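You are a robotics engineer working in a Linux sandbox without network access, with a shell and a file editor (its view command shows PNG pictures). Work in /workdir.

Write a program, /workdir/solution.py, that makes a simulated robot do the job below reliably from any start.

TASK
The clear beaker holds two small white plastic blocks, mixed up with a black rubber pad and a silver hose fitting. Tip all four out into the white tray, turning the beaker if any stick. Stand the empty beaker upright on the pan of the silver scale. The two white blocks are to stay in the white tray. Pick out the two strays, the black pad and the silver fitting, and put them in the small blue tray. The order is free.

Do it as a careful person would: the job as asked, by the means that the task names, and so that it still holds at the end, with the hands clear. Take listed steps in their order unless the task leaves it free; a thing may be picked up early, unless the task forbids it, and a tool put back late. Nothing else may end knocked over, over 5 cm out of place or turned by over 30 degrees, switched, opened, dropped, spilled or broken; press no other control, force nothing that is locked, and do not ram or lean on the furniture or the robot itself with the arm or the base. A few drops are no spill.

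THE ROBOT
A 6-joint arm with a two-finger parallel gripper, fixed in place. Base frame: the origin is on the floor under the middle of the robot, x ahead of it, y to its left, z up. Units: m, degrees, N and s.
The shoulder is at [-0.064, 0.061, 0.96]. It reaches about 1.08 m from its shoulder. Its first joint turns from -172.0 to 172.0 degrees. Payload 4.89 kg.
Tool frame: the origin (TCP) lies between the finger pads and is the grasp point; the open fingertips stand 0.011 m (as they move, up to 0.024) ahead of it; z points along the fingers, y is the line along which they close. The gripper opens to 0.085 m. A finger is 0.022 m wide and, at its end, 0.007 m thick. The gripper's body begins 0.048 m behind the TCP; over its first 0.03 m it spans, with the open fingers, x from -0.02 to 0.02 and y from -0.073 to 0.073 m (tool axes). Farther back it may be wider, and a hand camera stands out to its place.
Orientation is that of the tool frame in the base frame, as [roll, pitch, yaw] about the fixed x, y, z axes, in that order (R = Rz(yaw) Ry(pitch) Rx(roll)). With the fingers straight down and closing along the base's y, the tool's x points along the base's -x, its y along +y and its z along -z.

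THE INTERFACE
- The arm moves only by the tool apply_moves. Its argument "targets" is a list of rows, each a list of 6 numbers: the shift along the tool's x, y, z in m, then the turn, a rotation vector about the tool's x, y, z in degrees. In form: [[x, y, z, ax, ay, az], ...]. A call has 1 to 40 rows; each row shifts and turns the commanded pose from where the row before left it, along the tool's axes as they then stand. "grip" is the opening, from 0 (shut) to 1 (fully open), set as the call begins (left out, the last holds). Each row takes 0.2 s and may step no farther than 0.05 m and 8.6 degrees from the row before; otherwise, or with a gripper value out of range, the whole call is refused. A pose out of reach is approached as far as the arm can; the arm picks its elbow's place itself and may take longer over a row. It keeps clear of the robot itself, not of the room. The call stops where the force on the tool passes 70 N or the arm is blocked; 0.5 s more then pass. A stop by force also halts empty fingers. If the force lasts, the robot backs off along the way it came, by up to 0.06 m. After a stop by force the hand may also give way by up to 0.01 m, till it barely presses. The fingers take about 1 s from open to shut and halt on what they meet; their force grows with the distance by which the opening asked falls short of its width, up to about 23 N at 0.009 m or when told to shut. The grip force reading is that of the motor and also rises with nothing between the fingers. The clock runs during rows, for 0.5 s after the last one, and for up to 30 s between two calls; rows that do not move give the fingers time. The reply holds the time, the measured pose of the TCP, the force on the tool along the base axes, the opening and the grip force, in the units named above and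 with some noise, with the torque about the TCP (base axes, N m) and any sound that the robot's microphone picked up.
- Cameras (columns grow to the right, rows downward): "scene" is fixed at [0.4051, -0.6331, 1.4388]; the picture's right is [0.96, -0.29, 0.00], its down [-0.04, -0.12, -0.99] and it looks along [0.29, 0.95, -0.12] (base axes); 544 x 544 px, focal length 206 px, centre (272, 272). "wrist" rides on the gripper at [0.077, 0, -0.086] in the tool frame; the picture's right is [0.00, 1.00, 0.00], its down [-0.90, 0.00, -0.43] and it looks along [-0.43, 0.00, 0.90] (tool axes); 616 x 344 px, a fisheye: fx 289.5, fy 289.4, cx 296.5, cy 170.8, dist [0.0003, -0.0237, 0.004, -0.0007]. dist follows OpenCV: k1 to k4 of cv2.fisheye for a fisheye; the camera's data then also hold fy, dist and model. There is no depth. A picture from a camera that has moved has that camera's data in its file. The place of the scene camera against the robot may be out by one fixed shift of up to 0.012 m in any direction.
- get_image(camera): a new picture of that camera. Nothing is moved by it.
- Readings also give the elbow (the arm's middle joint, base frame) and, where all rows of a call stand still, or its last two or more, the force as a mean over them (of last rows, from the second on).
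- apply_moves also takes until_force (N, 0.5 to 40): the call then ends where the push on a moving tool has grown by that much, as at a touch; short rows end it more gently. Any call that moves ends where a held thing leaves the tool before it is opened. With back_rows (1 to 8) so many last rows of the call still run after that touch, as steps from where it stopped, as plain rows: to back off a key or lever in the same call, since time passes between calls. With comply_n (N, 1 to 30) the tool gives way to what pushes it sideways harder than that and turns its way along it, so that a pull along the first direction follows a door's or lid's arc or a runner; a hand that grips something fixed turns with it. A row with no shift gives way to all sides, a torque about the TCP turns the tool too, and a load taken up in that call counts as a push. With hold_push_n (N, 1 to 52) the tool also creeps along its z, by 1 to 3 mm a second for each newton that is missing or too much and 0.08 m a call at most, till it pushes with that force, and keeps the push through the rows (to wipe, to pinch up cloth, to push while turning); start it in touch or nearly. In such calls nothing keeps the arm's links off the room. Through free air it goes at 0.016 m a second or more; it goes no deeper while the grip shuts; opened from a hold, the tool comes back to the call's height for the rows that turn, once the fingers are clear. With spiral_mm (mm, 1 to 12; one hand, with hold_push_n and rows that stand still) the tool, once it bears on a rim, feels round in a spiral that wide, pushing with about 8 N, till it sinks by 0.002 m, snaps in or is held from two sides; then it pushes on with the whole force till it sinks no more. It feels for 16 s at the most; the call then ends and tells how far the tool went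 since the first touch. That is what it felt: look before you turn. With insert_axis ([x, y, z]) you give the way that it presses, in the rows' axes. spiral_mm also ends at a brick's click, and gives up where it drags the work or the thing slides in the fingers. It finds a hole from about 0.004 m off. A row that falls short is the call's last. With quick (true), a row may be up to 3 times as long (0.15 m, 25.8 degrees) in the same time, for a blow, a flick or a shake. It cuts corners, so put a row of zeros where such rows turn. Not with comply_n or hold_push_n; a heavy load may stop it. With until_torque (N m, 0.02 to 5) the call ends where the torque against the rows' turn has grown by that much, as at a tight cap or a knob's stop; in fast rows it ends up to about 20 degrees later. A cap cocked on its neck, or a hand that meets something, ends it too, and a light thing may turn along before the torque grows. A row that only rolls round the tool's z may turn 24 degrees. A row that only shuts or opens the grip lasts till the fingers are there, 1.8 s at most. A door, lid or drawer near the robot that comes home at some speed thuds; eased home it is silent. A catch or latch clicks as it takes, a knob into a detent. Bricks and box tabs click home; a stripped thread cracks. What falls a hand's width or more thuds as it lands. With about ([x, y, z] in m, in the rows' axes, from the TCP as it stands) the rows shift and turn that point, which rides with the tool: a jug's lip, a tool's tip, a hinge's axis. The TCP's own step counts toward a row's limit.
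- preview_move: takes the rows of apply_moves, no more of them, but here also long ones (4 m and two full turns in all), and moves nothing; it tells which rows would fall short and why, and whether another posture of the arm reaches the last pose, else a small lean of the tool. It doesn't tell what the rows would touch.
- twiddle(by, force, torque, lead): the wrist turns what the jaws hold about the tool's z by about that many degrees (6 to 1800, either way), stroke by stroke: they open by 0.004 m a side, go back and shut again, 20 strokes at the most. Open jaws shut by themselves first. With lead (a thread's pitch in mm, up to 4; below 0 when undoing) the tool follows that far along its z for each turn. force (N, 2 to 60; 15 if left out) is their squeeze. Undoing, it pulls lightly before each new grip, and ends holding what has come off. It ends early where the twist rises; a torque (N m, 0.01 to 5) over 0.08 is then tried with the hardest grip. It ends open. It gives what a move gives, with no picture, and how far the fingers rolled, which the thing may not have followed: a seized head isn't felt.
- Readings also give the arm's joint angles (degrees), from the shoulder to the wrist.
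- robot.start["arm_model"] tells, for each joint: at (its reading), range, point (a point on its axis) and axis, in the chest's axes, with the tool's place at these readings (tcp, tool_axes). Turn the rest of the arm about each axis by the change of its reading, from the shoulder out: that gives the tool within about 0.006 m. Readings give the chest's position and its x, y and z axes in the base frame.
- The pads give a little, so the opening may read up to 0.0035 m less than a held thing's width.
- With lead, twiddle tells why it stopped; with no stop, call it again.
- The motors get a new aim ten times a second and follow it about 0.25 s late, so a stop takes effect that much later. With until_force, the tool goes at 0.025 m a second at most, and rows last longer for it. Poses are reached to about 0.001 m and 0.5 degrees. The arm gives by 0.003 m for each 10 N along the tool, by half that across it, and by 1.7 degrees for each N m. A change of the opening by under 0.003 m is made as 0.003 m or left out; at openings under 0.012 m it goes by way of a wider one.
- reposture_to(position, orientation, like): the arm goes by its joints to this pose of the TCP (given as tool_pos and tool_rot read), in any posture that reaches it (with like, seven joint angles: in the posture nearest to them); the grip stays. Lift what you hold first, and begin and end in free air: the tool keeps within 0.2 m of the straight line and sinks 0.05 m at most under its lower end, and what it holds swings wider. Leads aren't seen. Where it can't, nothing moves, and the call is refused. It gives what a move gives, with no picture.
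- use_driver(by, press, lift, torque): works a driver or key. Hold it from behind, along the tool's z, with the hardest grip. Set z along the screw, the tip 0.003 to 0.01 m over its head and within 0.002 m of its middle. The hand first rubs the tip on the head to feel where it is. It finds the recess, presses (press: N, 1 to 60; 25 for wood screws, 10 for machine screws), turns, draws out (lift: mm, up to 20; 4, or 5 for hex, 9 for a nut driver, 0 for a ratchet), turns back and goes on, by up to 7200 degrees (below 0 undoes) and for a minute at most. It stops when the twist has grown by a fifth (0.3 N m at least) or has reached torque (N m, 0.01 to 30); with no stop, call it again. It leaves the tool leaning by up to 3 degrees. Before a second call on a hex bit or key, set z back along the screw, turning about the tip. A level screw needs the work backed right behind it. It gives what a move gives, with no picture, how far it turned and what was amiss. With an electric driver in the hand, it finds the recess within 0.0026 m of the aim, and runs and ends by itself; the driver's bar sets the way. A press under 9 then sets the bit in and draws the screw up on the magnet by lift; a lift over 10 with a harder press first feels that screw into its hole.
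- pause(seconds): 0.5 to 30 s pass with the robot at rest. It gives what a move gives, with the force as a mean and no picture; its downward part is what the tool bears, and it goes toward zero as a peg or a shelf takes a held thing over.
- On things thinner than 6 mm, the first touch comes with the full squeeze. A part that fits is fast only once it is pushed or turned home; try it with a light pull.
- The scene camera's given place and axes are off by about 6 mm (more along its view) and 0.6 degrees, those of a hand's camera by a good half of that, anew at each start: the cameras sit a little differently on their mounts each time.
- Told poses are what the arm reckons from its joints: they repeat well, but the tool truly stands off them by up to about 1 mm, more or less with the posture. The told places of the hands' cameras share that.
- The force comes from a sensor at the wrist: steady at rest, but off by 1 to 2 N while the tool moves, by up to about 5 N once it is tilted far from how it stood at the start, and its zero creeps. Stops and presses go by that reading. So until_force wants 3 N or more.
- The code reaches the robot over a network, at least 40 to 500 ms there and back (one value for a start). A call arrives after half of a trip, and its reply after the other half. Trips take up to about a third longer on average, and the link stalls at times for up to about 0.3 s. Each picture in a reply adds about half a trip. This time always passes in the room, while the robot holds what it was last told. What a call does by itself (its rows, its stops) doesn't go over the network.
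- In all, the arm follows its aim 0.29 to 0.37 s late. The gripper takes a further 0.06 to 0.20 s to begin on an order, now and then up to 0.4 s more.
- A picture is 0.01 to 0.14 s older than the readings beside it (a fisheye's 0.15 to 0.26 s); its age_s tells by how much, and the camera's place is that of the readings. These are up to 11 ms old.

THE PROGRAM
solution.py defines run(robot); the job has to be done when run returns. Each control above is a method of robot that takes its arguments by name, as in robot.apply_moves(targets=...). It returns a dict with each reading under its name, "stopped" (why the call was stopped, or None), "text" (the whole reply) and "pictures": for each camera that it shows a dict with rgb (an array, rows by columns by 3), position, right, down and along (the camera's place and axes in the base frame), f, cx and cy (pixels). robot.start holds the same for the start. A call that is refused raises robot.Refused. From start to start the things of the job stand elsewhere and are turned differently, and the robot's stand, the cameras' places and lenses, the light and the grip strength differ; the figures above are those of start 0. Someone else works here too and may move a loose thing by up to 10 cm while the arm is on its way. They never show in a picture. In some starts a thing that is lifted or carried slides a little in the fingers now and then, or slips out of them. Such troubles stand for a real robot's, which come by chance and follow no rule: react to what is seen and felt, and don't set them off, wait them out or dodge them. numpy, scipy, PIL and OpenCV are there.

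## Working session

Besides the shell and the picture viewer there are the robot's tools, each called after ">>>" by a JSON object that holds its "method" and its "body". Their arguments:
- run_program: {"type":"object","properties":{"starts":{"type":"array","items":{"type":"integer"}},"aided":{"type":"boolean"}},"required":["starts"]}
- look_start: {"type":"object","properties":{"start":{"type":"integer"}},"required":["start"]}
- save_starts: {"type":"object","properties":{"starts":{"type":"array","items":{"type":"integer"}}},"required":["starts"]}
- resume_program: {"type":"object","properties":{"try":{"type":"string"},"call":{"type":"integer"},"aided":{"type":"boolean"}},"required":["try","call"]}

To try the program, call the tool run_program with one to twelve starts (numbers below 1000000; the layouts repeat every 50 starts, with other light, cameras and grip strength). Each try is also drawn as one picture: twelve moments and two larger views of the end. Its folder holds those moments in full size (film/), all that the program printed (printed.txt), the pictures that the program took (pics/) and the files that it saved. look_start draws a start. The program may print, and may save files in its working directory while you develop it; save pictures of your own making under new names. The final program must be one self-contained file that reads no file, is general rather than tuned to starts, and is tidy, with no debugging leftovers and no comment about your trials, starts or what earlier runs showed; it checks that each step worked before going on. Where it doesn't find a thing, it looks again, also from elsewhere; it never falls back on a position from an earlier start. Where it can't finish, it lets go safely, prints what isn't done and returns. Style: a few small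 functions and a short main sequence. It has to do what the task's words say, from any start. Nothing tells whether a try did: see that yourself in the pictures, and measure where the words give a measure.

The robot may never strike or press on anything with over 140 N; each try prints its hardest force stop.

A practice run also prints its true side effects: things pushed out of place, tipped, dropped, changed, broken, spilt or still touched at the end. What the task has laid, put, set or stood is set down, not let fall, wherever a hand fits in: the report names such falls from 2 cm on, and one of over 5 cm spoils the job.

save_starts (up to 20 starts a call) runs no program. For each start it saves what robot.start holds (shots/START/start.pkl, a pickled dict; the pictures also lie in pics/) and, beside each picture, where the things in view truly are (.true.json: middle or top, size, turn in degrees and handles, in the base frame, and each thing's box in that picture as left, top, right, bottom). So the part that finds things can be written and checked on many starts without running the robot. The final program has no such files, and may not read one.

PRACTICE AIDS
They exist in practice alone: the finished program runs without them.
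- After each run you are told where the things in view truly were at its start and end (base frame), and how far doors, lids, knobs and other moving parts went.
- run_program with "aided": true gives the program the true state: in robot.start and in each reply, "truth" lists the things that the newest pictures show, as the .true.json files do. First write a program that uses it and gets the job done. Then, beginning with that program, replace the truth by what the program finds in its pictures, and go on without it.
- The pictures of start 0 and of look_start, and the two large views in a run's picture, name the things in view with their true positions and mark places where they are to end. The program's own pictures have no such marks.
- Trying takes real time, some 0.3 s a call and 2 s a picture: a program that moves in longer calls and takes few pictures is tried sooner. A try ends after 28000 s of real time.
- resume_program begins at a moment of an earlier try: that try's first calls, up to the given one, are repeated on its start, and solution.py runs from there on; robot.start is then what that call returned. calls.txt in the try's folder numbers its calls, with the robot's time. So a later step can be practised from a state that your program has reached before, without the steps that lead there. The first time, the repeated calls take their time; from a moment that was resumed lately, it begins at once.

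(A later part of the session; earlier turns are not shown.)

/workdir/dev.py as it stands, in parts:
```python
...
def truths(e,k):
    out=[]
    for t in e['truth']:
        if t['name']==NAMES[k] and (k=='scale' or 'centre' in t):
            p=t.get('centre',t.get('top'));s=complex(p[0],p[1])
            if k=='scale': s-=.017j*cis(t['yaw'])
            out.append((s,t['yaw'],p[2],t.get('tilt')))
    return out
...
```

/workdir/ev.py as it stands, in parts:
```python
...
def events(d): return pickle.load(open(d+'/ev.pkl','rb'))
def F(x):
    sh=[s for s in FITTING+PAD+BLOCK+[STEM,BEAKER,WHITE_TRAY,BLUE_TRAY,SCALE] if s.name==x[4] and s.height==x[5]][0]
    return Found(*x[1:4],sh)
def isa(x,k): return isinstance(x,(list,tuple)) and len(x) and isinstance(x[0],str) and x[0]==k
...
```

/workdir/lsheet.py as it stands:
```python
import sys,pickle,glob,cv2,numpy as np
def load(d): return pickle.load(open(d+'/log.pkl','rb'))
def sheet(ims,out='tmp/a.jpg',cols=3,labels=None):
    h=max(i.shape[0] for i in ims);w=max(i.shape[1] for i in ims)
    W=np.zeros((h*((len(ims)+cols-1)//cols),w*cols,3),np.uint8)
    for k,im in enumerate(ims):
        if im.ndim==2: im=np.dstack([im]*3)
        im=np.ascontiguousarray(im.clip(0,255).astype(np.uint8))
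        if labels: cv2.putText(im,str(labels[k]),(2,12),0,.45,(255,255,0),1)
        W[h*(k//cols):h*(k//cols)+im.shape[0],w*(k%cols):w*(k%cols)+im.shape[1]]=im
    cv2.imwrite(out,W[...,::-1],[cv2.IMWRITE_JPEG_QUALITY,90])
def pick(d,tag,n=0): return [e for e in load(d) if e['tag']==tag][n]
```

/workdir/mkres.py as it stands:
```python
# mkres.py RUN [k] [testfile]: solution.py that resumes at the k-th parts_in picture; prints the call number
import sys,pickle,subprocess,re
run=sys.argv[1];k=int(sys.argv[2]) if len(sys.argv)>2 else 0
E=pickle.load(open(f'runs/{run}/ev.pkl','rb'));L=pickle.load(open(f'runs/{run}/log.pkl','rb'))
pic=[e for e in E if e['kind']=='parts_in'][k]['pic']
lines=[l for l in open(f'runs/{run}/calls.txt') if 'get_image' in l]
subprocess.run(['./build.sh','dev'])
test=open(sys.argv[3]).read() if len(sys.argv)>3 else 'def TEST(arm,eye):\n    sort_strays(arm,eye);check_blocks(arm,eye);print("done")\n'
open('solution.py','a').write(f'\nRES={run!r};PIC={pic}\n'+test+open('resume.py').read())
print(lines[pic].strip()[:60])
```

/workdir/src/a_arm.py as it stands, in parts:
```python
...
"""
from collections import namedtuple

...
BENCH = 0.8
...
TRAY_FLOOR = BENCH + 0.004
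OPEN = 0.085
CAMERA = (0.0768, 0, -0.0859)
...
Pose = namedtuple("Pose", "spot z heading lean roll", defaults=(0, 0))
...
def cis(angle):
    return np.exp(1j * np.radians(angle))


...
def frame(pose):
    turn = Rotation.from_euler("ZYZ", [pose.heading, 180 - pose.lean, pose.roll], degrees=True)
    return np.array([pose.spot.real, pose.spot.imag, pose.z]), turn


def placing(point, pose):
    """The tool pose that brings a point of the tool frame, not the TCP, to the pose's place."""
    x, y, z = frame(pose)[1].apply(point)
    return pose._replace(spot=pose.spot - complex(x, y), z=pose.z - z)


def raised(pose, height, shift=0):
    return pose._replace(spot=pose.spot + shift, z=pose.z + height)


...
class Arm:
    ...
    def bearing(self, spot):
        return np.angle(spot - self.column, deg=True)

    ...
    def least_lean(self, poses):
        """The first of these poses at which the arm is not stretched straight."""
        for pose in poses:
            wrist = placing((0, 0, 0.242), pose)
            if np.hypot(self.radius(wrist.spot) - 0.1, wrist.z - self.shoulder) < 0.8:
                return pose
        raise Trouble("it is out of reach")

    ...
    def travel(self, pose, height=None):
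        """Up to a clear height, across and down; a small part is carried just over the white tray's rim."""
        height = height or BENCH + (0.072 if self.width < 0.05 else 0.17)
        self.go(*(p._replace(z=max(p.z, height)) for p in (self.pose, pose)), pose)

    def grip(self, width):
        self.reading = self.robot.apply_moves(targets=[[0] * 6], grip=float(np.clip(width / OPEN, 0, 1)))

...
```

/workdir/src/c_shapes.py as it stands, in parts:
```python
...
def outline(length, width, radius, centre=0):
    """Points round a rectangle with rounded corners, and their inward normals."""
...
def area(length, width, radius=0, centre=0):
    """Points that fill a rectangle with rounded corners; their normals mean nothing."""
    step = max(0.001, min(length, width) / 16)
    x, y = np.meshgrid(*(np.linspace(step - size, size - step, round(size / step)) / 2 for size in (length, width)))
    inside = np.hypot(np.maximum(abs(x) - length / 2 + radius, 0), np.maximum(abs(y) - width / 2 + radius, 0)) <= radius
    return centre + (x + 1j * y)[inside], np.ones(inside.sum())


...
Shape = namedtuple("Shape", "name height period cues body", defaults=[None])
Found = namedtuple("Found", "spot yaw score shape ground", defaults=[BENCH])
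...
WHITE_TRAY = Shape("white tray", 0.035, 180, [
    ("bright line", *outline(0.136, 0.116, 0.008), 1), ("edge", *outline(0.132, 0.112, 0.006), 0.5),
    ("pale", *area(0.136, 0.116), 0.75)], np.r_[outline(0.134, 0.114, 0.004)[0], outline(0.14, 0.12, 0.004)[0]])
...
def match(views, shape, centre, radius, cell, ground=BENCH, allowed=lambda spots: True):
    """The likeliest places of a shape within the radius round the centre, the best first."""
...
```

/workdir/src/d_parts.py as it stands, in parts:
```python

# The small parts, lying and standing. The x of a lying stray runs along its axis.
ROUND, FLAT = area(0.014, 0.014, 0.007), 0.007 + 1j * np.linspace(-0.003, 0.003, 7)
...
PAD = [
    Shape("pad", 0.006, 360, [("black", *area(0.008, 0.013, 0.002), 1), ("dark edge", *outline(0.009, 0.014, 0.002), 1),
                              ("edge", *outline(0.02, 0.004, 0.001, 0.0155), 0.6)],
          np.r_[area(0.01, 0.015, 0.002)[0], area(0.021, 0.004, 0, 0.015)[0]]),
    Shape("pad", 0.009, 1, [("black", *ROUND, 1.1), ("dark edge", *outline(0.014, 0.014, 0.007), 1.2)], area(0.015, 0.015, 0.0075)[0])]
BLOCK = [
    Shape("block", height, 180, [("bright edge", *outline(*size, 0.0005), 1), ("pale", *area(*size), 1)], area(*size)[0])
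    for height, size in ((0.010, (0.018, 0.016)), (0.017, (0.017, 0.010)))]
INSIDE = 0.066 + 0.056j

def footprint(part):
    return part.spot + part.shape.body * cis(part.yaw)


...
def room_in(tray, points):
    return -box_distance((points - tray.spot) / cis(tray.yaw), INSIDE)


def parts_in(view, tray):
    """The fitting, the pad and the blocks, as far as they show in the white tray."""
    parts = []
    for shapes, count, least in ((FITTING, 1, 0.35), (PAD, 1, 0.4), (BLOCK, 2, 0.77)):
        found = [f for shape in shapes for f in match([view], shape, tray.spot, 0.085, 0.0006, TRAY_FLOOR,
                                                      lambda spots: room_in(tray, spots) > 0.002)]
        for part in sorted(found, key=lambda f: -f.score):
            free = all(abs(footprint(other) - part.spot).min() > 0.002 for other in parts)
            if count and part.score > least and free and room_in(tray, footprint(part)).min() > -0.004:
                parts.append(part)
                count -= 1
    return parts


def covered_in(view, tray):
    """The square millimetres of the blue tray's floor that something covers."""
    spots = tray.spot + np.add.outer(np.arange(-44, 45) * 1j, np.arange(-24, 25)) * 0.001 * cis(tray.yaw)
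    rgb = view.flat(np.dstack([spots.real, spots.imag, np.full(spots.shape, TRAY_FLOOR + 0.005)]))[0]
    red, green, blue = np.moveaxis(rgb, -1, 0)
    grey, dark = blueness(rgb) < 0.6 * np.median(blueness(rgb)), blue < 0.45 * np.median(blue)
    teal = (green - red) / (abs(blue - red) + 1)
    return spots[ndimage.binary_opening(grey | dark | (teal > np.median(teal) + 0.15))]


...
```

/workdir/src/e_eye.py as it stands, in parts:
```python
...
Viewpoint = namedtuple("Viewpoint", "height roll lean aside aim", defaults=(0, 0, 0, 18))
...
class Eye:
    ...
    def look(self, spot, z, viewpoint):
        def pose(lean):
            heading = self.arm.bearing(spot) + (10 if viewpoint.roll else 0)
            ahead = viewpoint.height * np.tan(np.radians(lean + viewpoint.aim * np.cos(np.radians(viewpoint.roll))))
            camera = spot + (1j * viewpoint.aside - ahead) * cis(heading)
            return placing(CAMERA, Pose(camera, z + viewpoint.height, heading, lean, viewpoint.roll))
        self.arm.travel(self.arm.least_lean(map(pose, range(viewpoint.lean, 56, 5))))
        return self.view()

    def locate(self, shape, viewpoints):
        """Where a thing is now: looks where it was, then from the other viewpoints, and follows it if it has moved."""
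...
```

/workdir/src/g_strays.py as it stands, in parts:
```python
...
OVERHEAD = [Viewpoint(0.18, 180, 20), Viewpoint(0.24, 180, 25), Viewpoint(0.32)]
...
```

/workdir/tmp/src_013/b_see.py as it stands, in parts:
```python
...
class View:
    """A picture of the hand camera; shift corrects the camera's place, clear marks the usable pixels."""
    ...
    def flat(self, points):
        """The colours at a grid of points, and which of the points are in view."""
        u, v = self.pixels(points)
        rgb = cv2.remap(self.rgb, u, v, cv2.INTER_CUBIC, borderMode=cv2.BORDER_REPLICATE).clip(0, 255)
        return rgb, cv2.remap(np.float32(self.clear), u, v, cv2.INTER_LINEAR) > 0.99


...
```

```bash
cd /workdir
python - <<'E'
from ev import *
for d in ['runs/019_start16','runs/019_start15','runs/019_start19','runs/019_start4','runs/019_start22']:
    E=events(d);print(d)
    for i,e in enumerate(E):
        if e['kind']=='move' and 'hold_push_n' in e['opt']:
            p=[x for x in E[:i] if x['kind']=='move'][-1]
            tr=[F([y for y in x['args'] if isa(y,'Found')][0]).spot for x in ([x for x in E[:i] if x['kind']=='parts_in'][-1],[x for x in E[i:] if x['kind']=='parts_in'][0])]
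            print(e['n'],'dt %.1f'%(e['t']-p['t']),p['tool_pos'],p['ft_force'],'->',np.round((np.array(e['tool_pos'])-p['tool_pos'])*1000,1),e['ft_force'],e['tool_rot'],'tray',np.round((tr[1]-tr[0])*1000,1))
E
cat test_drag.py
```

```text
runs/019_start16
107 dt 2.7 [0.5644, -0.359, 0.8452] [0.3, -0.4, 0.6] -> [-5.5 21.4  0.3] [0.6, -1.3, 2.3] [-179.8, -0.2, -111.7] tray (0.4+0.1j)
131 dt 2.6 [0.5651, -0.3589, 0.8409] [0.1, -0.9, 0.7] -> [-18.8  11.    0.2] [0.4, -0.3, 0.1] [179.9, -0.1, -111.7] tray (-6.3+3.8j)
155 dt 2.7 [0.5562, -0.3551, 0.8412] [0.0, -0.4, 0.4] -> [-4.9 21.5  0.1] [0.3, -1.8, 2.3] [179.9, 0.2, -113.0] tray (-2.4+9.2j)
191 dt 2.7 [0.5539, -0.3446, 0.8411] [0.3, -0.5, 0.8] -> [-5.7 21.8  0.1] [0.1, -0.3, 0.4] [179.8, 0.2, -113.0] tray (-1.6+7.9j)
runs/019_start15
82 dt 2.5 [0.6522, 0.0122, 0.842] [0.7, 0.6, 0.9] -> [ 8.5 19.5 -0.1] [0.1, -0.5, 3.2] [-179.6, -0.1, -150.0] tray (0.3+0j)
114 dt 2.5 [0.6983, 0.0392, 0.8431] [1.3, 1.3, 1.3] -> [-12.   19.8   0. ] [0.8, 1.0, 2.2] [-179.9, 0.1, -59.9] tray (-1.6-0.3j)
runs/019_start19
98 dt 2.7 [0.8017, -0.1241, 0.8416] [0.4, 0.3, 0.0] -> [-3.2 21.8  0. ] [0.5, -1.7, 2.5] [179.9, 0.1, -54.8] tray (-0.2+11.1j)
146 dt 2.6 [0.8342, -0.1038, 0.8426] [-0.2, 0.5, 0.4] -> [-16.4  14.4   0.1] [-0.2, -1.0, 4.1] [179.9, -0.2, -55.2] tray (-0+0.1j)
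runs/019_start4
140 dt 2.6 [0.8365, -0.1844, 0.8413] [-0.1, 0.1, 0.9] -> [ 1.2 22.2  0.1] [0.2, -1.4, 2.8] [179.9, 0.1, -81.9] tray (2.2+9.8j)
runs/019_start22
107 dt 2.6 [0.1639, -0.5949, 0.8508] [-0.3, -0.4, 0.9] -> [18.  12.9 -0.1] [-1.3, -1.3, 2.5] [-179.9, -0.1, -163.3] tray (0.2-0.1j)
def TEST(arm,eye):
    def see():
        tray,parts=look_into_tray(arm,eye,1);return tray,[p for p in parts if p.shape.name=='fitting'][0]
    tray,f=see()
    for push,off in((1,0),(2,0),(1,'side'),(2,'side'),(1,0),(4,0),(1,'side'),(2,'side')):
        to=np.angle(tray.spot-f.spot,deg=True)
        a=to+wrap(f.yaw+(90 if off else 0)-to,180)
        if not lower(arm,pointing_down(arm,eye,f.spot,a+90,TRAY_FLOOR+.003),0):
            z=arm.pose.z
            arm.follow(arm.path([raised(arm.pose,0,.022*cis(a))],.07),hold_push_n=push)
            dz=arm.reading['tool_pos'][2]-z
        arm.go(raised(arm.pose,.05),pace=.5)
        t2,f2=see();d=((f2.spot-t2.spot)-(f.spot-tray.spot))/cis(a)
        print(f"push {push} {off} rel {d.real*1000:.0f},{d.imag*1000:.0f} tray {abs(t2.spot-tray.spot)*1000:.0f} dz {dz*1000:.1f}");tray,f=t2,f2
```

```bash
cd /workdir && python - <<'E'
import re
p='src/e_eye.py';s=open(p).read()
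old=s[s.index("        def pose(lean):"):s.index("        self.arm.travel(self.arm.least_lean(map(pose")]
new='''        def pose(lean):
            turned = Pose(spot, z, self.arm.bearing(spot) + (10 if viewpoint.roll else 0), lean, viewpoint.roll)
            x, y, down = frame(turned)[1].apply([-np.tan(np.radians(viewpoint.aim)), 0, 1])
            shift = viewpoint.height * complex(x, y) / down + viewpoint.aside * cis(turned.heading + 90)
            return placing(CAMERA, raised(turned, viewpoint.height, shift))
'''
s=s.replace(old,new);open(p,'w').write(s)
E
cat > tmp/test_obl.py <<'E'
def TEST(arm,eye):
    arm.grip(OPEN)
    tray=eye.locate(WHITE_TRAY,OVERHEAD)
    for vp in [Viewpoint(.17,180,0,aim=25),Viewpoint(.17,90,0,aim=25),Viewpoint(.17,0,0,aim=25),Viewpoint(.17,0,10,aim=22),Viewpoint(.18,180,20,.08),Viewpoint(.18,180,20,-.08),Viewpoint(.18,180,20,.11),Viewpoint(.18,180,35)]:
        try: parts_in(eye.look(tray.spot,BENCH+.02,vp),tray)
        except Trouble as t: print(vp,t)
E
python mkres.py 019_start22 3 tmp/test_obl.py
```

```text
949 solution.py
115 306.7 s get_image
```

>>> {"method": "resume_program", "body": {"try": "019_start22", "call": 115, "aided": true}}

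```text
start 22: the program ran to its end; ended at 376 s after 29 calls; force stops 0; side effects: none; picture: runs/020_start22/film.png
truly, at the start (base frame, m): lab beaker middle [0.383, -0.302, 0.847], turned 101.0 degrees; weighing tray middle [0.209, -0.562, 0.817], turned -163.0 degrees; bench scale pan top [0.832, -0.339, 0.818], turned -135.0 degrees; weighing tray top [0.209, -0.562, 0.804], turned -163.0 degrees; spacer tray middle [0.086, -0.811, 0.807], turned 125.0 degrees; hose fitting middle [0.388, -0.287, 0.815], turned 101.0 degrees; reset button middle [0.431, -0.636, 0.86], slid to -0.0 (shut 0.0, open 0.004); mode dial middle [0.502, -0.601, 0.864], turned to 0.0 degrees (shut 0.0, open 120.0); tester power switch middle [0.55, -0.553, 0.864], turned to 60.0 degrees (shut 0.0, open 60.0); start button middle [0.39, -0.677, 0.86], slid to -0.0 (shut 0.0, open 0.004); emergency stop button middle [0.442, -0.718, 0.878], slid to 0.0 (shut 0.0, open 0.008); print button middle [0.647, -0.496, 0.89], slid to -0.0 (shut 0.0, open 0.004); printer switch middle [0.694, -0.46, 0.895], turned to 60.0 degrees (shut 0.0, open 60.0)
truly, at the end (base frame, m): lab beaker middle [0.833, -0.338, 0.865], turned 156.0 degrees; weighing tray middle [0.209, -0.562, 0.817], turned -163.0 degrees; bench scale pan top [0.832, -0.339, 0.818], turned -135.0 degrees; guide block middle [0.186, -0.599, 0.809], turned 123.0 degrees; weighing tray top [0.209, -0.562, 0.804], turned -163.0 degrees; guide block middle [0.209, -0.592, 0.809], turned -119.0 degrees; spare clamp pad middle [0.065, -0.816, 0.809], turned -175.0 degrees; spacer tray middle [0.084, -0.807, 0.807], turned 123.0 degrees; hose fitting middle [0.181, -0.582, 0.815], turned 145.0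 degrees; start button middle [0.39, -0.677, 0.86], slid to -0.0 (shut 0.0, open 0.004); reset button middle [0.431, -0.636, 0.86], slid to -0.0 (shut 0.0, open 0.004); plug-in relay middle [0.255, -0.813, 0.81], turned 45.0 degrees; mode dial middle [0.502, -0.601, 0.864], turned to 0.0 degrees (shut 0.0, open 120.0); emergency stop button middle [0.442, -0.718, 0.878], slid to 0.0 (shut 0.0, open 0.008); relay tray middle [0.247, -0.841, 0.809], turned 45.0 degrees; tester power switch middle [0.55, -0.553, 0.864], turned to 60.0 degrees (shut 0.0, open 60.0)
truly, parts that move: reset button slides from 0 (shut) to 4 (open) mm: -0 at the start, -0 to -0 on the way, -0 at the end; mode dial turns from 0 (shut) to 120 (open) degrees: 0 at the start, 0 to 0 on the way, 0 at the end; tester power switch turns from 0 (shut) to 60 (open) degrees: 60 at the start, 60 to 60 on the way, 60 at the end; start button slides from 0 (shut) to 4 (open) mm: -0 at the start, -0 to -0 on the way, -0 at the end; emergency stop button slides from 0 (shut) to 8 (open) mm: 0 at the start, 0 to 0 on the way, 0 at the end; print button slides from 0 (shut) to 4 (open) mm: -0 at the start, -0 to -0 on the way, -0 at the end; printer switch turns from 0 (shut) to 60 (open) degrees: 60 at the start, 60 to 60 on the way, 60 at the end; bench scale tare button slides from 0 (shut) to 2 (open) mm: -0 at the start, -0 to -0 on the way, -0 at the end
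```

```bash
cd /workdir && cat dev.py; cat > t_obl.py <<'E'
from ev import *
d=sys.argv[1];E=events(d);L=load(d);cal=[e for e in E if e['kind']=='calibrate'][0]['out'];ims=[];lab=[]
for e in E:
    if e['kind']=='parts_in':
        tray=F([x for x in e['args'] if isa(x,'Found')][0]);v=View(L[e['pic']]['pic'],*cal)
        g=np.arange(-200,200)*.0004;s=tray.spot+(g[None]+1j*g[:,None])*cis(tray.yaw)
        ims.append(np.uint8(v.flat(np.dstack([s.real,s.imag,np.full(s.shape,.806)]))[0]));lab.append(' '.join(f"{x[4][0]}{x[5]*1000:.0f}:{x[3]:.2f}" for x in e['out']))
sheet(ims,'tmp/a.jpg',4,lab)
E
python t_obl.py runs/020_start22
```

```text
import glob,sys,time,pickle
for f in sorted(glob.glob('/workdir/src/[a-z]_*.py')): exec(compile(open(f).read(),f,'exec'))
from lsheet import *
np.set_printoptions(precision=1,suppress=True,linewidth=170)
NAMES={'beaker':'lab beaker','white tray':'weighing tray','blue tray':'spacer tray','scale':'bench scale pan','pad':'spare clamp pad','fitting':'hose fitting','block':'guide block'}
def truths(e,k):
    out=[]
    for t in e['truth']:
        if t['name']==NAMES[k] and (k=='scale' or 'centre' in t):
            p=t.get('centre',t.get('top'));s=complex(p[0],p[1])
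            if k=='scale': s-=.017j*cis(t['yaw'])
            out.append((s,t['yaw'],p[2],t.get('tilt')))
    return out
def truth(L,k):
    for e in L:
        t=truths(e,k)
        if t: return t[0]
def calib(L):
    fan=[e for e in L if e['tag'] in('fan','start')]
    w=fan[-1]['pic'];A=np.array([w['right'],w['down'],w['along']])
    R=A.T@np.array([[0,1,0],[-.9027,0,-.4302],[-.4302,0,.9027]]);p=w['position']-R@[.0768,0,-.0859]
    return calibrate([e['pic'] for e in fan],p,Rotation.from_matrix(R))
def draw_parts(v,tray,parts,gs=(),cell=.0004,half=.08,z=.811):
    n=int(half/cell);st=np.arange(-n,n+1)*cell
    S=tray.spot+(st[None]+1j*st[:,None])*cis(tray.yaw)
    im=np.ascontiguousarray(v.flat(np.dstack([S.real,S.imag,np.full(S.shape,z)]))[0].astype(np.uint8))
    def px(p):
        q=(np.atleast_1d(p)-tray.spot)/cis(tray.yaw)/cell;return np.int32(np.c_[q.real+n,q.imag+n].round())
    for p in parts:
        col={'fitting':(0,0,255),'pad':(255,0,0),'block':(0,160,0)}[p.shape.name]
        cv2.polylines(im,[cv2.convexHull(px(footprint(p)))],True,col,1)
        cv2.putText(im,f'{p.score:.2f}',tuple(int(x) for x in px(p.spot)[0]+[15,-15]),0,.4,col,1)
    for g in gs:
        if isinstance(g,Drag):
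            cv2.polylines(im,[px(g.spot+cis(g.closing)*np.array([.007+.011j,-.007+.011j,-.007-.011j,.007-.011j]))],True,(255,128,0),1);cv2.polylines(im,[px(g.spot+cis(g.angle)*np.array([0,.022]))],False,(255,128,0),1);continue
        for s in(-1,1):
            c=g.spot+cis(g.angle)*(s*(g.opening/2+np.array([0,.012,.012,0]))+.011j*np.array([1,1,-1,-1]))
            cv2.polylines(im,[px(c)],True,(200,0,200),1)
        cv2.putText(im,f'{g.merit*1000:.1f}',tuple(int(x) for x in px(g.spot)[0]+[-30,40]),0,.45,(200,0,200),1)
    return im
```

View /workdir/tmp/a.jpg

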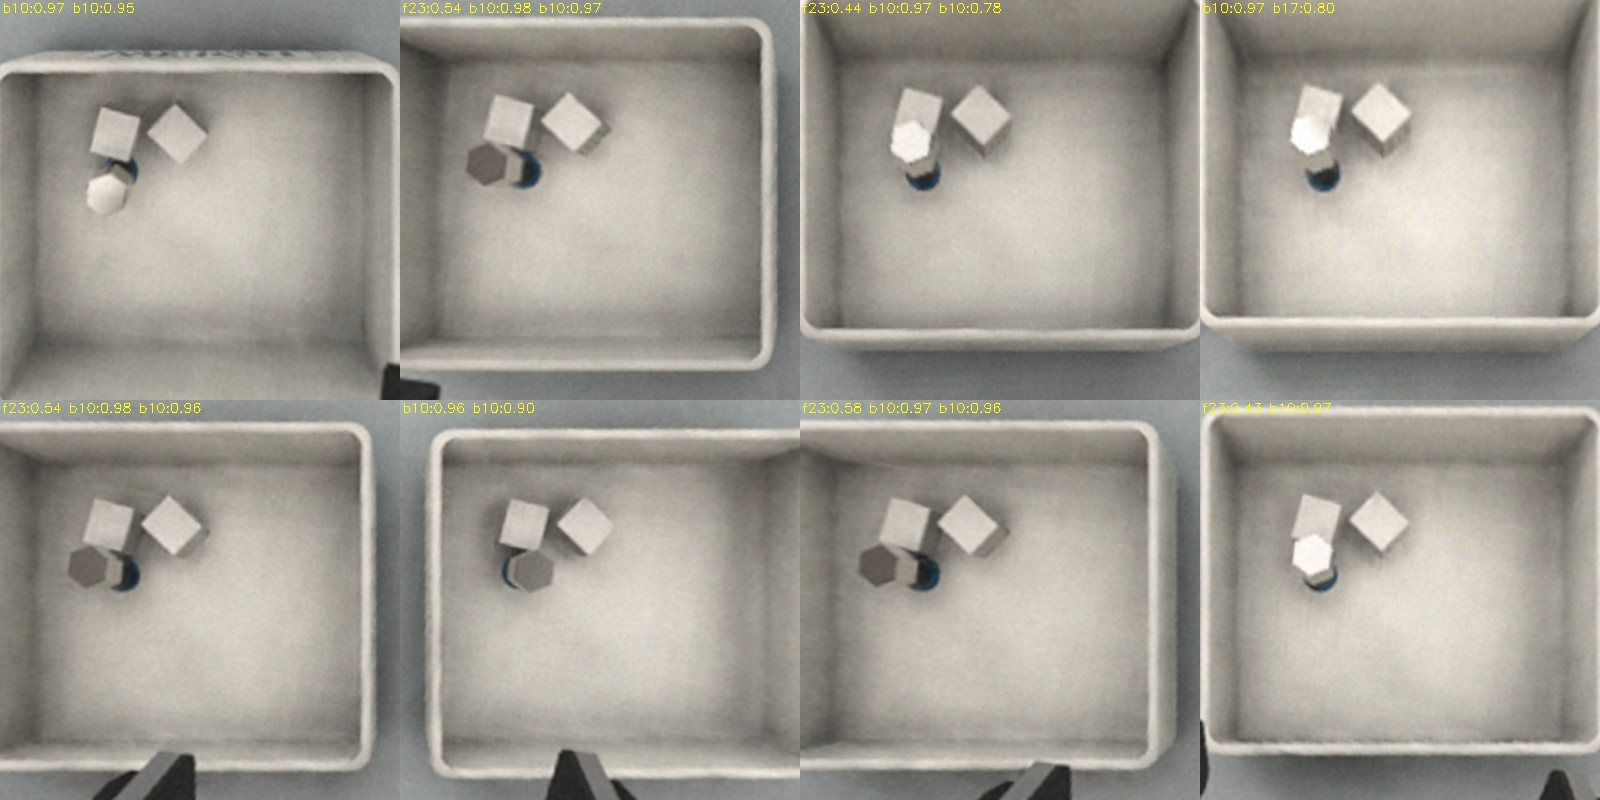

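```bash
cd /workdir && cp -r src tmp/src_019 && python - <<'E'
p='src/d_parts.py';s=open(p).read()
old=s[s.index("# The small parts"):s.index("PAD = [")]
new='''# The small parts, lying and standing. The x of a lying stray runs along its axis. A fitting that stands
# on its collar shows only a crescent of that.
ROUND, CRESCENT = area(0.014, 0.014, 0.007), cis(np.linspace(-70, 70, 21))
UPRIGHT = area(0.017, 0.017, 0.0085)[0]
FITTING = [
    Shape("fitting", 0.007, 360, [("collar", *area(0.003, 0.012, 0, 0.01), 0.6), ("black", *area(0.01, 0.011, 0, 0.003), 0.8),
                                  ("dark edge", *outline(0.014, 0.0125, 0.001, 0.0045), 1)], area(0.0235, 0.0165)[0]),
    Shape("fitting", 0.023, 1, [("collar", *area(0.013, 0.013, 0.0065), 1)], UPRIGHT),
    Shape("fitting", 0.001, 360, [("collar", 0.0055 * CRESCENT, CRESCENT, 0.8), ("dark edge", 0.007 * CRESCENT, -CRESCENT, 1),
                                  ("pale", *area(0.004, 0.008, 0, -0.005), 1)], UPRIGHT)]
'''
s=s.replace(old,new)
s=s.replace('("pale", *area(*size), 1)], area(*size)[0])','("pale", *area(*size), 1)],\n          area(*np.add(size, 0.001))[0])')
s=s.replace('INSIDE = 0.066 + 0.056j','KINDS = {"fitting": (FITTING, 0.35), "pad": (PAD, 0.4), "block": (BLOCK, 0.77)}  # with the least score\nINSIDE = 0.066 + 0.056j')
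old=s[s.index("def parts_in"):s.index("def covered_in")]
new='''def lacking(names, parts):
    return list((Counter(names) - Counter(part.shape.name for part in parts)).elements())


def parts_in(view, tray, names, known=()):
    """The known parts, and as many of the other named ones as show in the white tray."""
    parts = list(known)
    for name in dict.fromkeys(lacking(names, known)):
        shapes, least = KINDS[name]
        found = [f for shape in shapes for f in match([view], shape, tray.spot, 0.085, 0.0006, TRAY_FLOOR,
                                                      lambda spots: room_in(tray, spots) > 0.002)]
        for part in sorted(found, key=lambda f: -f.score):
            free = all(abs(footprint(other) - part.spot).min() > 0.002 for other in parts)
            if name in lacking(names, parts) and part.score > least and free and room_in(tray, footprint(part)).min() > -0.004:
                parts.append(part)
    return parts


'''
s=s.replace(old,new)
open(p,'w').write(s)
p='src/a_arm.py';s=open(p).read()
s=s.replace("from collections import namedtuple","from collections import Counter, namedtuple");open(p,'w').write(s)
E
cat > t_cres.py <<'E'
from ev import *
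import glob
for d in sys.argv[1:]:
    E=events(d);L=load(d);cal=[e for e in E if e['kind']=='calibrate'][0]['out']
    for e in E:
        if e['kind']=='parts_in':
            tr=[x for x in e['args'] if isa(x,'Found')][0];tray=Found(*tr[1:4],WHITE_TRAY);v=View(L[e['pic']]['pic'],*cal)
            T=truths(L[e['pic']],'fitting');o=f"{d[5:]} p{e['pic']} was {[(round(x[5]*1000),round(x[3],2)) for x in e['out'] if x[4]=='fitting']}"
            for sh in FITTING:
                m=match([v],sh,tray.spot,.085,.0006,TRAY_FLOOR,lambda s:room_in(tray,s)>.002)
                if m: q=(m[0].spot-(T[0][0] if T else tray.spot))/cis(tray.yaw)*1000;o+=f" | {m[0].score:.2f} ({q.real:.1f},{q.imag:.1f})"
                else: o+=' | -'
            print(o)
E
python t_cres.py runs/020_start22 runs/019_start22 runs/013_start19 runs/010_start11 runs/019_start16 runs/019_start0 runs/019_start4 runs/017_start19
```

```text
020_start22 p1 was [] | 0.06 (-3.8,-2.4) | 0.03 (5.9,-7.6) | 0.26 (0.2,0.6)
020_start22 p2 was [(23, np.float64(0.54))] | 0.24 (-0.8,-3.2) | 0.19 (16.7,1.4) | 0.98 (0.4,-1.0)
020_start22 p3 was [(23, np.float64(0.44))] | 0.19 (2.4,-2.3) | 0.14 (5.3,12.3) | 0.98 (0.7,-0.5)
020_start22 p4 was [] | 0.30 (2.4,-1.7) | 0.16 (5.7,15.4) | 0.98 (0.5,-0.5)
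020_start22 p5 was [(23, np.float64(0.54))] | 0.15 (-1.0,-1.9) | 0.13 (15.4,3.4) | 0.91 (-0.1,0.4)
020_start22 p6 was [] | 0.02 (2.0,-4.7) | 0.01 (-10.0,-1.6) | 0.13 (-1.0,-0.8)
020_start22 p7 was [(23, np.float64(0.58))] | 0.39 (4.8,-5.6) | 0.21 (16.8,4.2) | 0.97 (-0.4,0.1)
020_start22 p8 was [(23, np.float64(0.43))] | 0.02 (-4.4,0.4) | 0.05 (2.2,11.1) | 0.46 (-0.1,0.4)
019_start22 p19 was [(23, np.float64(0.52))] | 0.01 (-38.4,-12.3) | 0.02 (-43.2,-13.5) | 0.22 (-52.7,-18.3)
019_start22 p20 was [(23, np.float64(0.48))] | 0.00 (-51.6,-23.3) | 0.01 (-43.5,-13.2) | 0.17 (-52.6,-18.3)
019_start22 p23 was [(23, np.float64(0.48))] | 0.00 (-37.9,-12.7) | 0.01 (-42.6,-14.2) | 0.16 (-52.5,-18.7)
019_start22 p24 was [] | - | - | -
019_start22 p25 was [] | - | - | -
019_start22 p26 was [] | 0.00 (-37.4,-2.9) | 0.00 (-27.2,2.0) | 0.02 (-31.7,-12.0)
013_start19 p19 was [(23, np.float64(0.81))] | 0.28 (-66.7,55.8) | 0.81 (-51.8,43.6) | 0.30 (-46.4,44.4)
013_start19 p20 was [(23, np.float64(0.79))] | 0.27 (-63.4,54.8) | 0.79 (-52.0,43.9) | 0.30 (-55.2,44.1)
013_start19 p23 was [(23, np.float64(0.78))] | 0.38 (-69.4,56.9) | 0.78 (-52.0,43.9) | 0.27 (-46.9,44.2)
013_start19 p25 was [(23, np.float64(0.8))] | 0.26 (-62.7,55.4) | 0.80 (-52.0,43.8) | 0.28 (-52.5,37.9)
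010_start11 p19 was [] | - | - | -
010_start11 p20 was [] | - | - | -
010_start11 p21 was [] | - | - | -
010_start11 p30 was [] | - | - | -
010_start11 p31 was [] | - | - | -
010_start11 p32 was [] | - | - | -
010_start11 p33 was [] | - | - | -
010_start11 p34 was [] | - | - | -
010_start11 p35 was [] | - | - | -
010_start11 p36 was [] | 0.00 (9.3,13.7) | 0.00 (1.9,7.0) | 0.00 (4.4,12.1)
010_start11 p37 was [] | 0.00 (6.6,4.3) | - | -
010_start11 p38 was [] | - | - | -
010_start11 p39 was [] | 0.01 (8.5,15.0) | 0.00 (1.7,12.1) | 0.03 (1.6,2.1)
010_start11 p40 was [] | - | - | -
010_start11 p41 was [] | - | - | -
010_start11 p42 was [] | - | - | -
010_start11 p43 was [] | 0.01 (9.1,15.0) | 0.00 (1.4,10.1) | 0.03 (1.7,1.5)
010_start11 p44 was [] | - | - | -
010_start11 p45 was [] | 0.01 (3.8,-9.3) | 0.00 (8.8,-14.6) | 0.01 (13.2,-14.4)
010_start11 p46 was [] | - | - | -
010_start11 p47 was [] | 0.00 (3.8,4.3) | 0.00 (-9.6,7.6) | 0.01 (-1.2,0.7)
010_start11 p48 was [] | 0.00 (8.4,15.6) | - | 0.00 (1.4,2.5)
010_start11 p49 was [] | - | - | -
010_start11 p50 was [] | - | - | -
010_start11 p51 was [] | 0.00 (7.5,15.6) | 0.00 (1.1,8.6) | 0.01 (0.8,2.0)
010_start11 p52 was [] | 0.00 (8.0,15.7) | 0.00 (0.6,8.1) | 0.02 (1.7,2.0)
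010_start11 p53 was [] | 0.00 (-0.2,8.2) | 0.00 (-11.2,24.0) | 0.00 (-9.9,19.5)
010_start11 p54 was [] | - | - | -
010_start11 p55 was [] | - | - | -
010_start11 p56 was [] | - | - | -
010_start11 p57 was [] | 0.00 (9.2,7.8) | 0.00 (2.6,6.6) | 0.01 (1.6,1.8)
010_start11 p58 was [] | - | - | -
010_start11 p59 was [] | - | - | -
010_start11 p60 was [] | 0.00 (10.1,7.7) | - | 0.00 (2.2,2.0)
010_start11 p61 was [] | - | - | -
010_start11 p62 was [] | 0.00 (2.1,9.8) | 0.00 (-9.2,5.9) | 0.02 (-0.8,0.4)
010_start11 p63 was [] | 0.00 (11.2,7.0) | 0.00 (4.5,6.5) | 0.02 (2.4,2.2)
010_start11 p64 was [] | - | - | -
010_start11 p65 was [] | 0.00 (6.6,7.1) | - | 0.00 (-1.8,-0.1)
010_start11 p66 was [] | - | - | 0.00 (2.0,2.1)
010_start11 p67 was [] | - | - | -
010_start11 p68 was [] | - | - | -
010_start11 p69 was [] | - | - | -
010_start11 p70 was [] | - | - | -
010_start11 p71 was [] | - | - | -
010_start11 p72 was [] | - | - | -
010_start11 p73 was [] | 0.00 (11.3,7.2) | 0.00 (-4.3,14.1) | 0.00 (2.0,2.3)
010_start11 p74 was [] | - | - | -
010_start11 p75 was [] | - | - | -
010_start11 p76 was [] | - | - | -
010_start11 p77 was [] | 0.00 (1.2,9.7) | 0.00 (-8.0,10.7) | 0.01 (-0.9,0.6)
010_start11 p78 was [] | 0.01 (4.6,15.5) | 0.00 (5.6,7.3) | 0.05 (2.7,1.9)
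010_start11 p79 was [] | 0.00 (10.8,8.1) | 0.00 (-0.0,8.5) | 0.00 (1.8,2.7)
010_start11 p80 was [] | - | - | -
010_start11 p81 was [] | - | - | -
010_start11 p82 was [] | - | - | -
010_start11 p83 was [] | - | - | -
010_start11 p84 was [] | 0.00 (9.9,5.8) | 0.00 (2.0,8.4) | 0.00 (2.4,2.3)
010_start11 p85 was [] | - | - | -
010_start11 p86 was [] | - | - | -
010_start11 p87 was [] | - | - | -
010_start11 p88 was [] | - | - | -
010_start11 p89 was [] | 0.00 (8.5,8.5) | 0.00 (-6.1,13.3) | 0.02 (-0.1,1.0)
010_start11 p90 was [] | 0.00 (6.8,-0.2) | 0.00 (2.8,13.2) | 0.01 (4.2,2.2)
010_start11 p91 was [] | - | - | -
010_start11 p92 was [] | - | - | -
010_start11 p93 was [] | - | - | -
010_start11 p94 was [] | - | - | -
010_start11 p95 was [] | - | - | -
010_start11 p96 was [] | 0.00 (9.4,2.1) | 0.00 (2.1,5.6) | 0.00 (3.0,2.0)
010_start11 p97 was [] | - | - | -
010_start11 p98 was [] | - | - | -
010_start11 p99 was [] | 0.00 (10.7,6.8) | 0.00 (3.5,11.2) | 0.01 (2.1,2.4)
010_start11 p100 was [] | - | - | -
010_start11 p101 was [] | - | - | -
010_start11 p102 was [] | 0.01 (4.7,15.9) | 0.01 (6.8,10.4) | 0.08 (2.8,2.2)
010_start11 p103 was [] | 0.00 (12.2,7.1) | 0.00 (0.1,5.7) | 0.00 (3.5,2.6)
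010_start11 p104 was [] | - | - | -
010_start11 p105 was [] | 0.00 (7.9,15.4) | 0.00 (4.9,7.6) | 0.01 (2.2,2.3)
010_start11 p106 was [] | - | - | -
010_start11 p107 was [] | - | - | -
010_start11 p108 was [] | 0.00 (8.1,2.0) | 0.00 (5.6,7.3) | 0.05 (2.3,2.4)
010_start11 p109 was [] | - | - | -
010_start11 p110 was [] | 0.01 (5.5,7.4) | 0.01 (-9.2,10.0) | 0.08 (-1.0,0.6)
010_start11 p111 was [] | 0.00 (11.5,6.9) | 0.00 (-2.0,13.8) | 0.01 (2.5,2.6)
010_start11 p112 was [] | - | - | -
010_start11 p113 was [] | - | - | -
010_start11 p114 was [] | - | - | -
010_start11 p115 was [] | - | - | -
010_start11 p116 was [] | 0.00 (1.3,9.3) | 0.00 (-9.1,8.4) | 0.00 (-0.9,0.9)
010_start11 p117 was [] | 0.00 (9.7,5.6) | 0.00 (2.0,9.6) | 0.01 (1.6,2.5)
010_start11 p118 was [] | - | - | -
010_start11 p119 was [] | - | - | -
010_start11 p120 was [] | 0.00 (12.3,4.7) | 0.00 (2.4,7.9) | 0.00 (2.2,2.0)
010_start11 p121 was [] | 0.00 (11.6,7.0) | 0.00 (1.8,11.9) | 0.01 (2.7,2.3)
010_start11 p122 was [] | 0.00 (2.2,8.9) | 0.00 (-9.8,7.1) | 0.00 (-1.1,0.2)
010_start11 p123 was [] | 0.00 (7.8,-0.7) | 0.00 (4.7,7.2) | 0.04 (1.7,1.5)
010_start11 p124 was [] | - | - | -
010_start11 p125 was [] | - | - | -
019_start16 p19 was [(7, np.float64(0.59))] | 0.59 (-51.6,-37.7) | 0.31 (-49.4,-42.5) | 0.34 (-54.6,-43.3)
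019_start16 p20 was [(7, np.float64(0.67))] | 0.67 (-51.7,-37.7) | 0.30 (-49.9,-42.6) | 0.30 (-55.1,-43.4)
019_start16 p23 was [(7, np.float64(0.64))] | 0.64 (-51.6,-37.7) | 0.30 (-49.7,-41.8) | 0.34 (-55.2,-43.1)
019_start16 p24 was [(7, np.float64(0.64))] | 0.64 (-52.5,-37.8) | 0.30 (-49.7,-43.1) | 0.42 (-54.9,-43.2)
019_start16 p25 was [(7, np.float64(0.64))] | 0.64 (-53.0,-37.8) | 0.30 (-49.1,-44.9) | 0.37 (-55.1,-43.1)
019_start16 p26 was [(7, np.float64(0.73))] | 0.73 (-53.1,-36.4) | 0.30 (-48.9,-41.6) | 0.34 (-54.7,-40.9)
019_start16 p27 was [(7, np.float64(0.73))] | 0.73 (-53.2,-36.9) | 0.28 (-48.8,-41.3) | 0.35 (-55.7,-41.6)
019_start16 p28 was [(7, np.float64(0.71))] | 0.71 (-50.7,-35.0) | 0.28 (-47.8,-40.4) | 0.33 (-60.0,-41.1)
019_start16 p29 was [(7, np.float64(0.77))] | 0.77 (-51.4,-35.8) | 0.30 (-47.6,-39.3) | 0.45 (-52.7,-40.3)
019_start16 p30 was [(7, np.float64(0.77))] | 0.77 (-51.1,-35.6) | 0.30 (-47.7,-39.2) | 0.48 (-52.9,-40.3)
019_start16 p31 was [(7, np.float64(0.77))] | 0.77 (-49.9,-34.4) | 0.32 (-46.9,-40.6) | 0.38 (-51.6,-38.2)
019_start0 p19 was [(7, np.float64(0.54))] | 0.54 (-38.1,-37.6) | 0.31 (-44.2,-29.8) | 0.51 (-43.8,-36.2)
019_start0 p20 was [(7, np.float64(0.54))] | 0.54 (-38.3,-37.4) | 0.31 (-44.2,-30.1) | 0.52 (-44.1,-36.4)
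019_start0 p23 was [(7, np.float64(0.51))] | 0.51 (-38.1,-37.6) | 0.28 (-42.4,-30.9) | 0.49 (-43.8,-36.4)
019_start0 p26 was [] | - | - | -
019_start4 p19 was [(7, np.float64(0.59))] | 0.59 (-50.3,10.2) | 0.29 (-54.4,12.5) | 0.41 (-53.9,13.2)
019_start4 p20 was [(7, np.float64(0.6))] | 0.60 (-48.2,10.4) | 0.27 (-54.2,13.0) | 0.44 (-54.6,11.7)
019_start4 p23 was [(7, np.float64(0.59))] | 0.59 (-51.0,10.1) | 0.29 (-54.4,13.0) | 0.48 (-54.7,11.4)
019_start4 p25 was [(7, np.float64(0.68))] | 0.68 (-52.9,10.7) | 0.27 (-57.0,9.4) | 0.39 (-60.5,10.7)
019_start4 p26 was [(7, np.float64(0.72))] | 0.72 (-52.8,10.6) | 0.26 (-55.5,9.7) | 0.40 (-60.4,10.6)
019_start4 p27 was [(7, np.float64(0.57))] | 0.57 (-48.9,10.5) | 0.25 (-56.1,9.0) | 0.29 (-55.0,9.1)
019_start4 p30 was [] | 0.00 (-62.9,53.8) | 0.00 (-10.9,20.5) | 0.00 (-63.4,42.3)
017_start19 p0 was [(23, np.float64(0.81))] | 0.28 (-62.7,54.5) | 0.81 (-52.1,43.8) | 0.29 (-50.3,39.6)
017_start19 p3 was [(23, np.float64(0.83))] | 0.23 (-64.2,53.4) | 0.83 (-51.9,44.0) | 0.28 (-46.5,45.4)
017_start19 p4 was [(23, np.float64(0.91))] | 0.15 (-26.4,21.0) | 0.91 (-35.4,30.0) | 0.39 (-44.0,34.8)
017_start19 p7 was [] | - | - | -
017_start19 p8 was [] | - | - | -
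017_start19 p9 was [] | - | - | -
```

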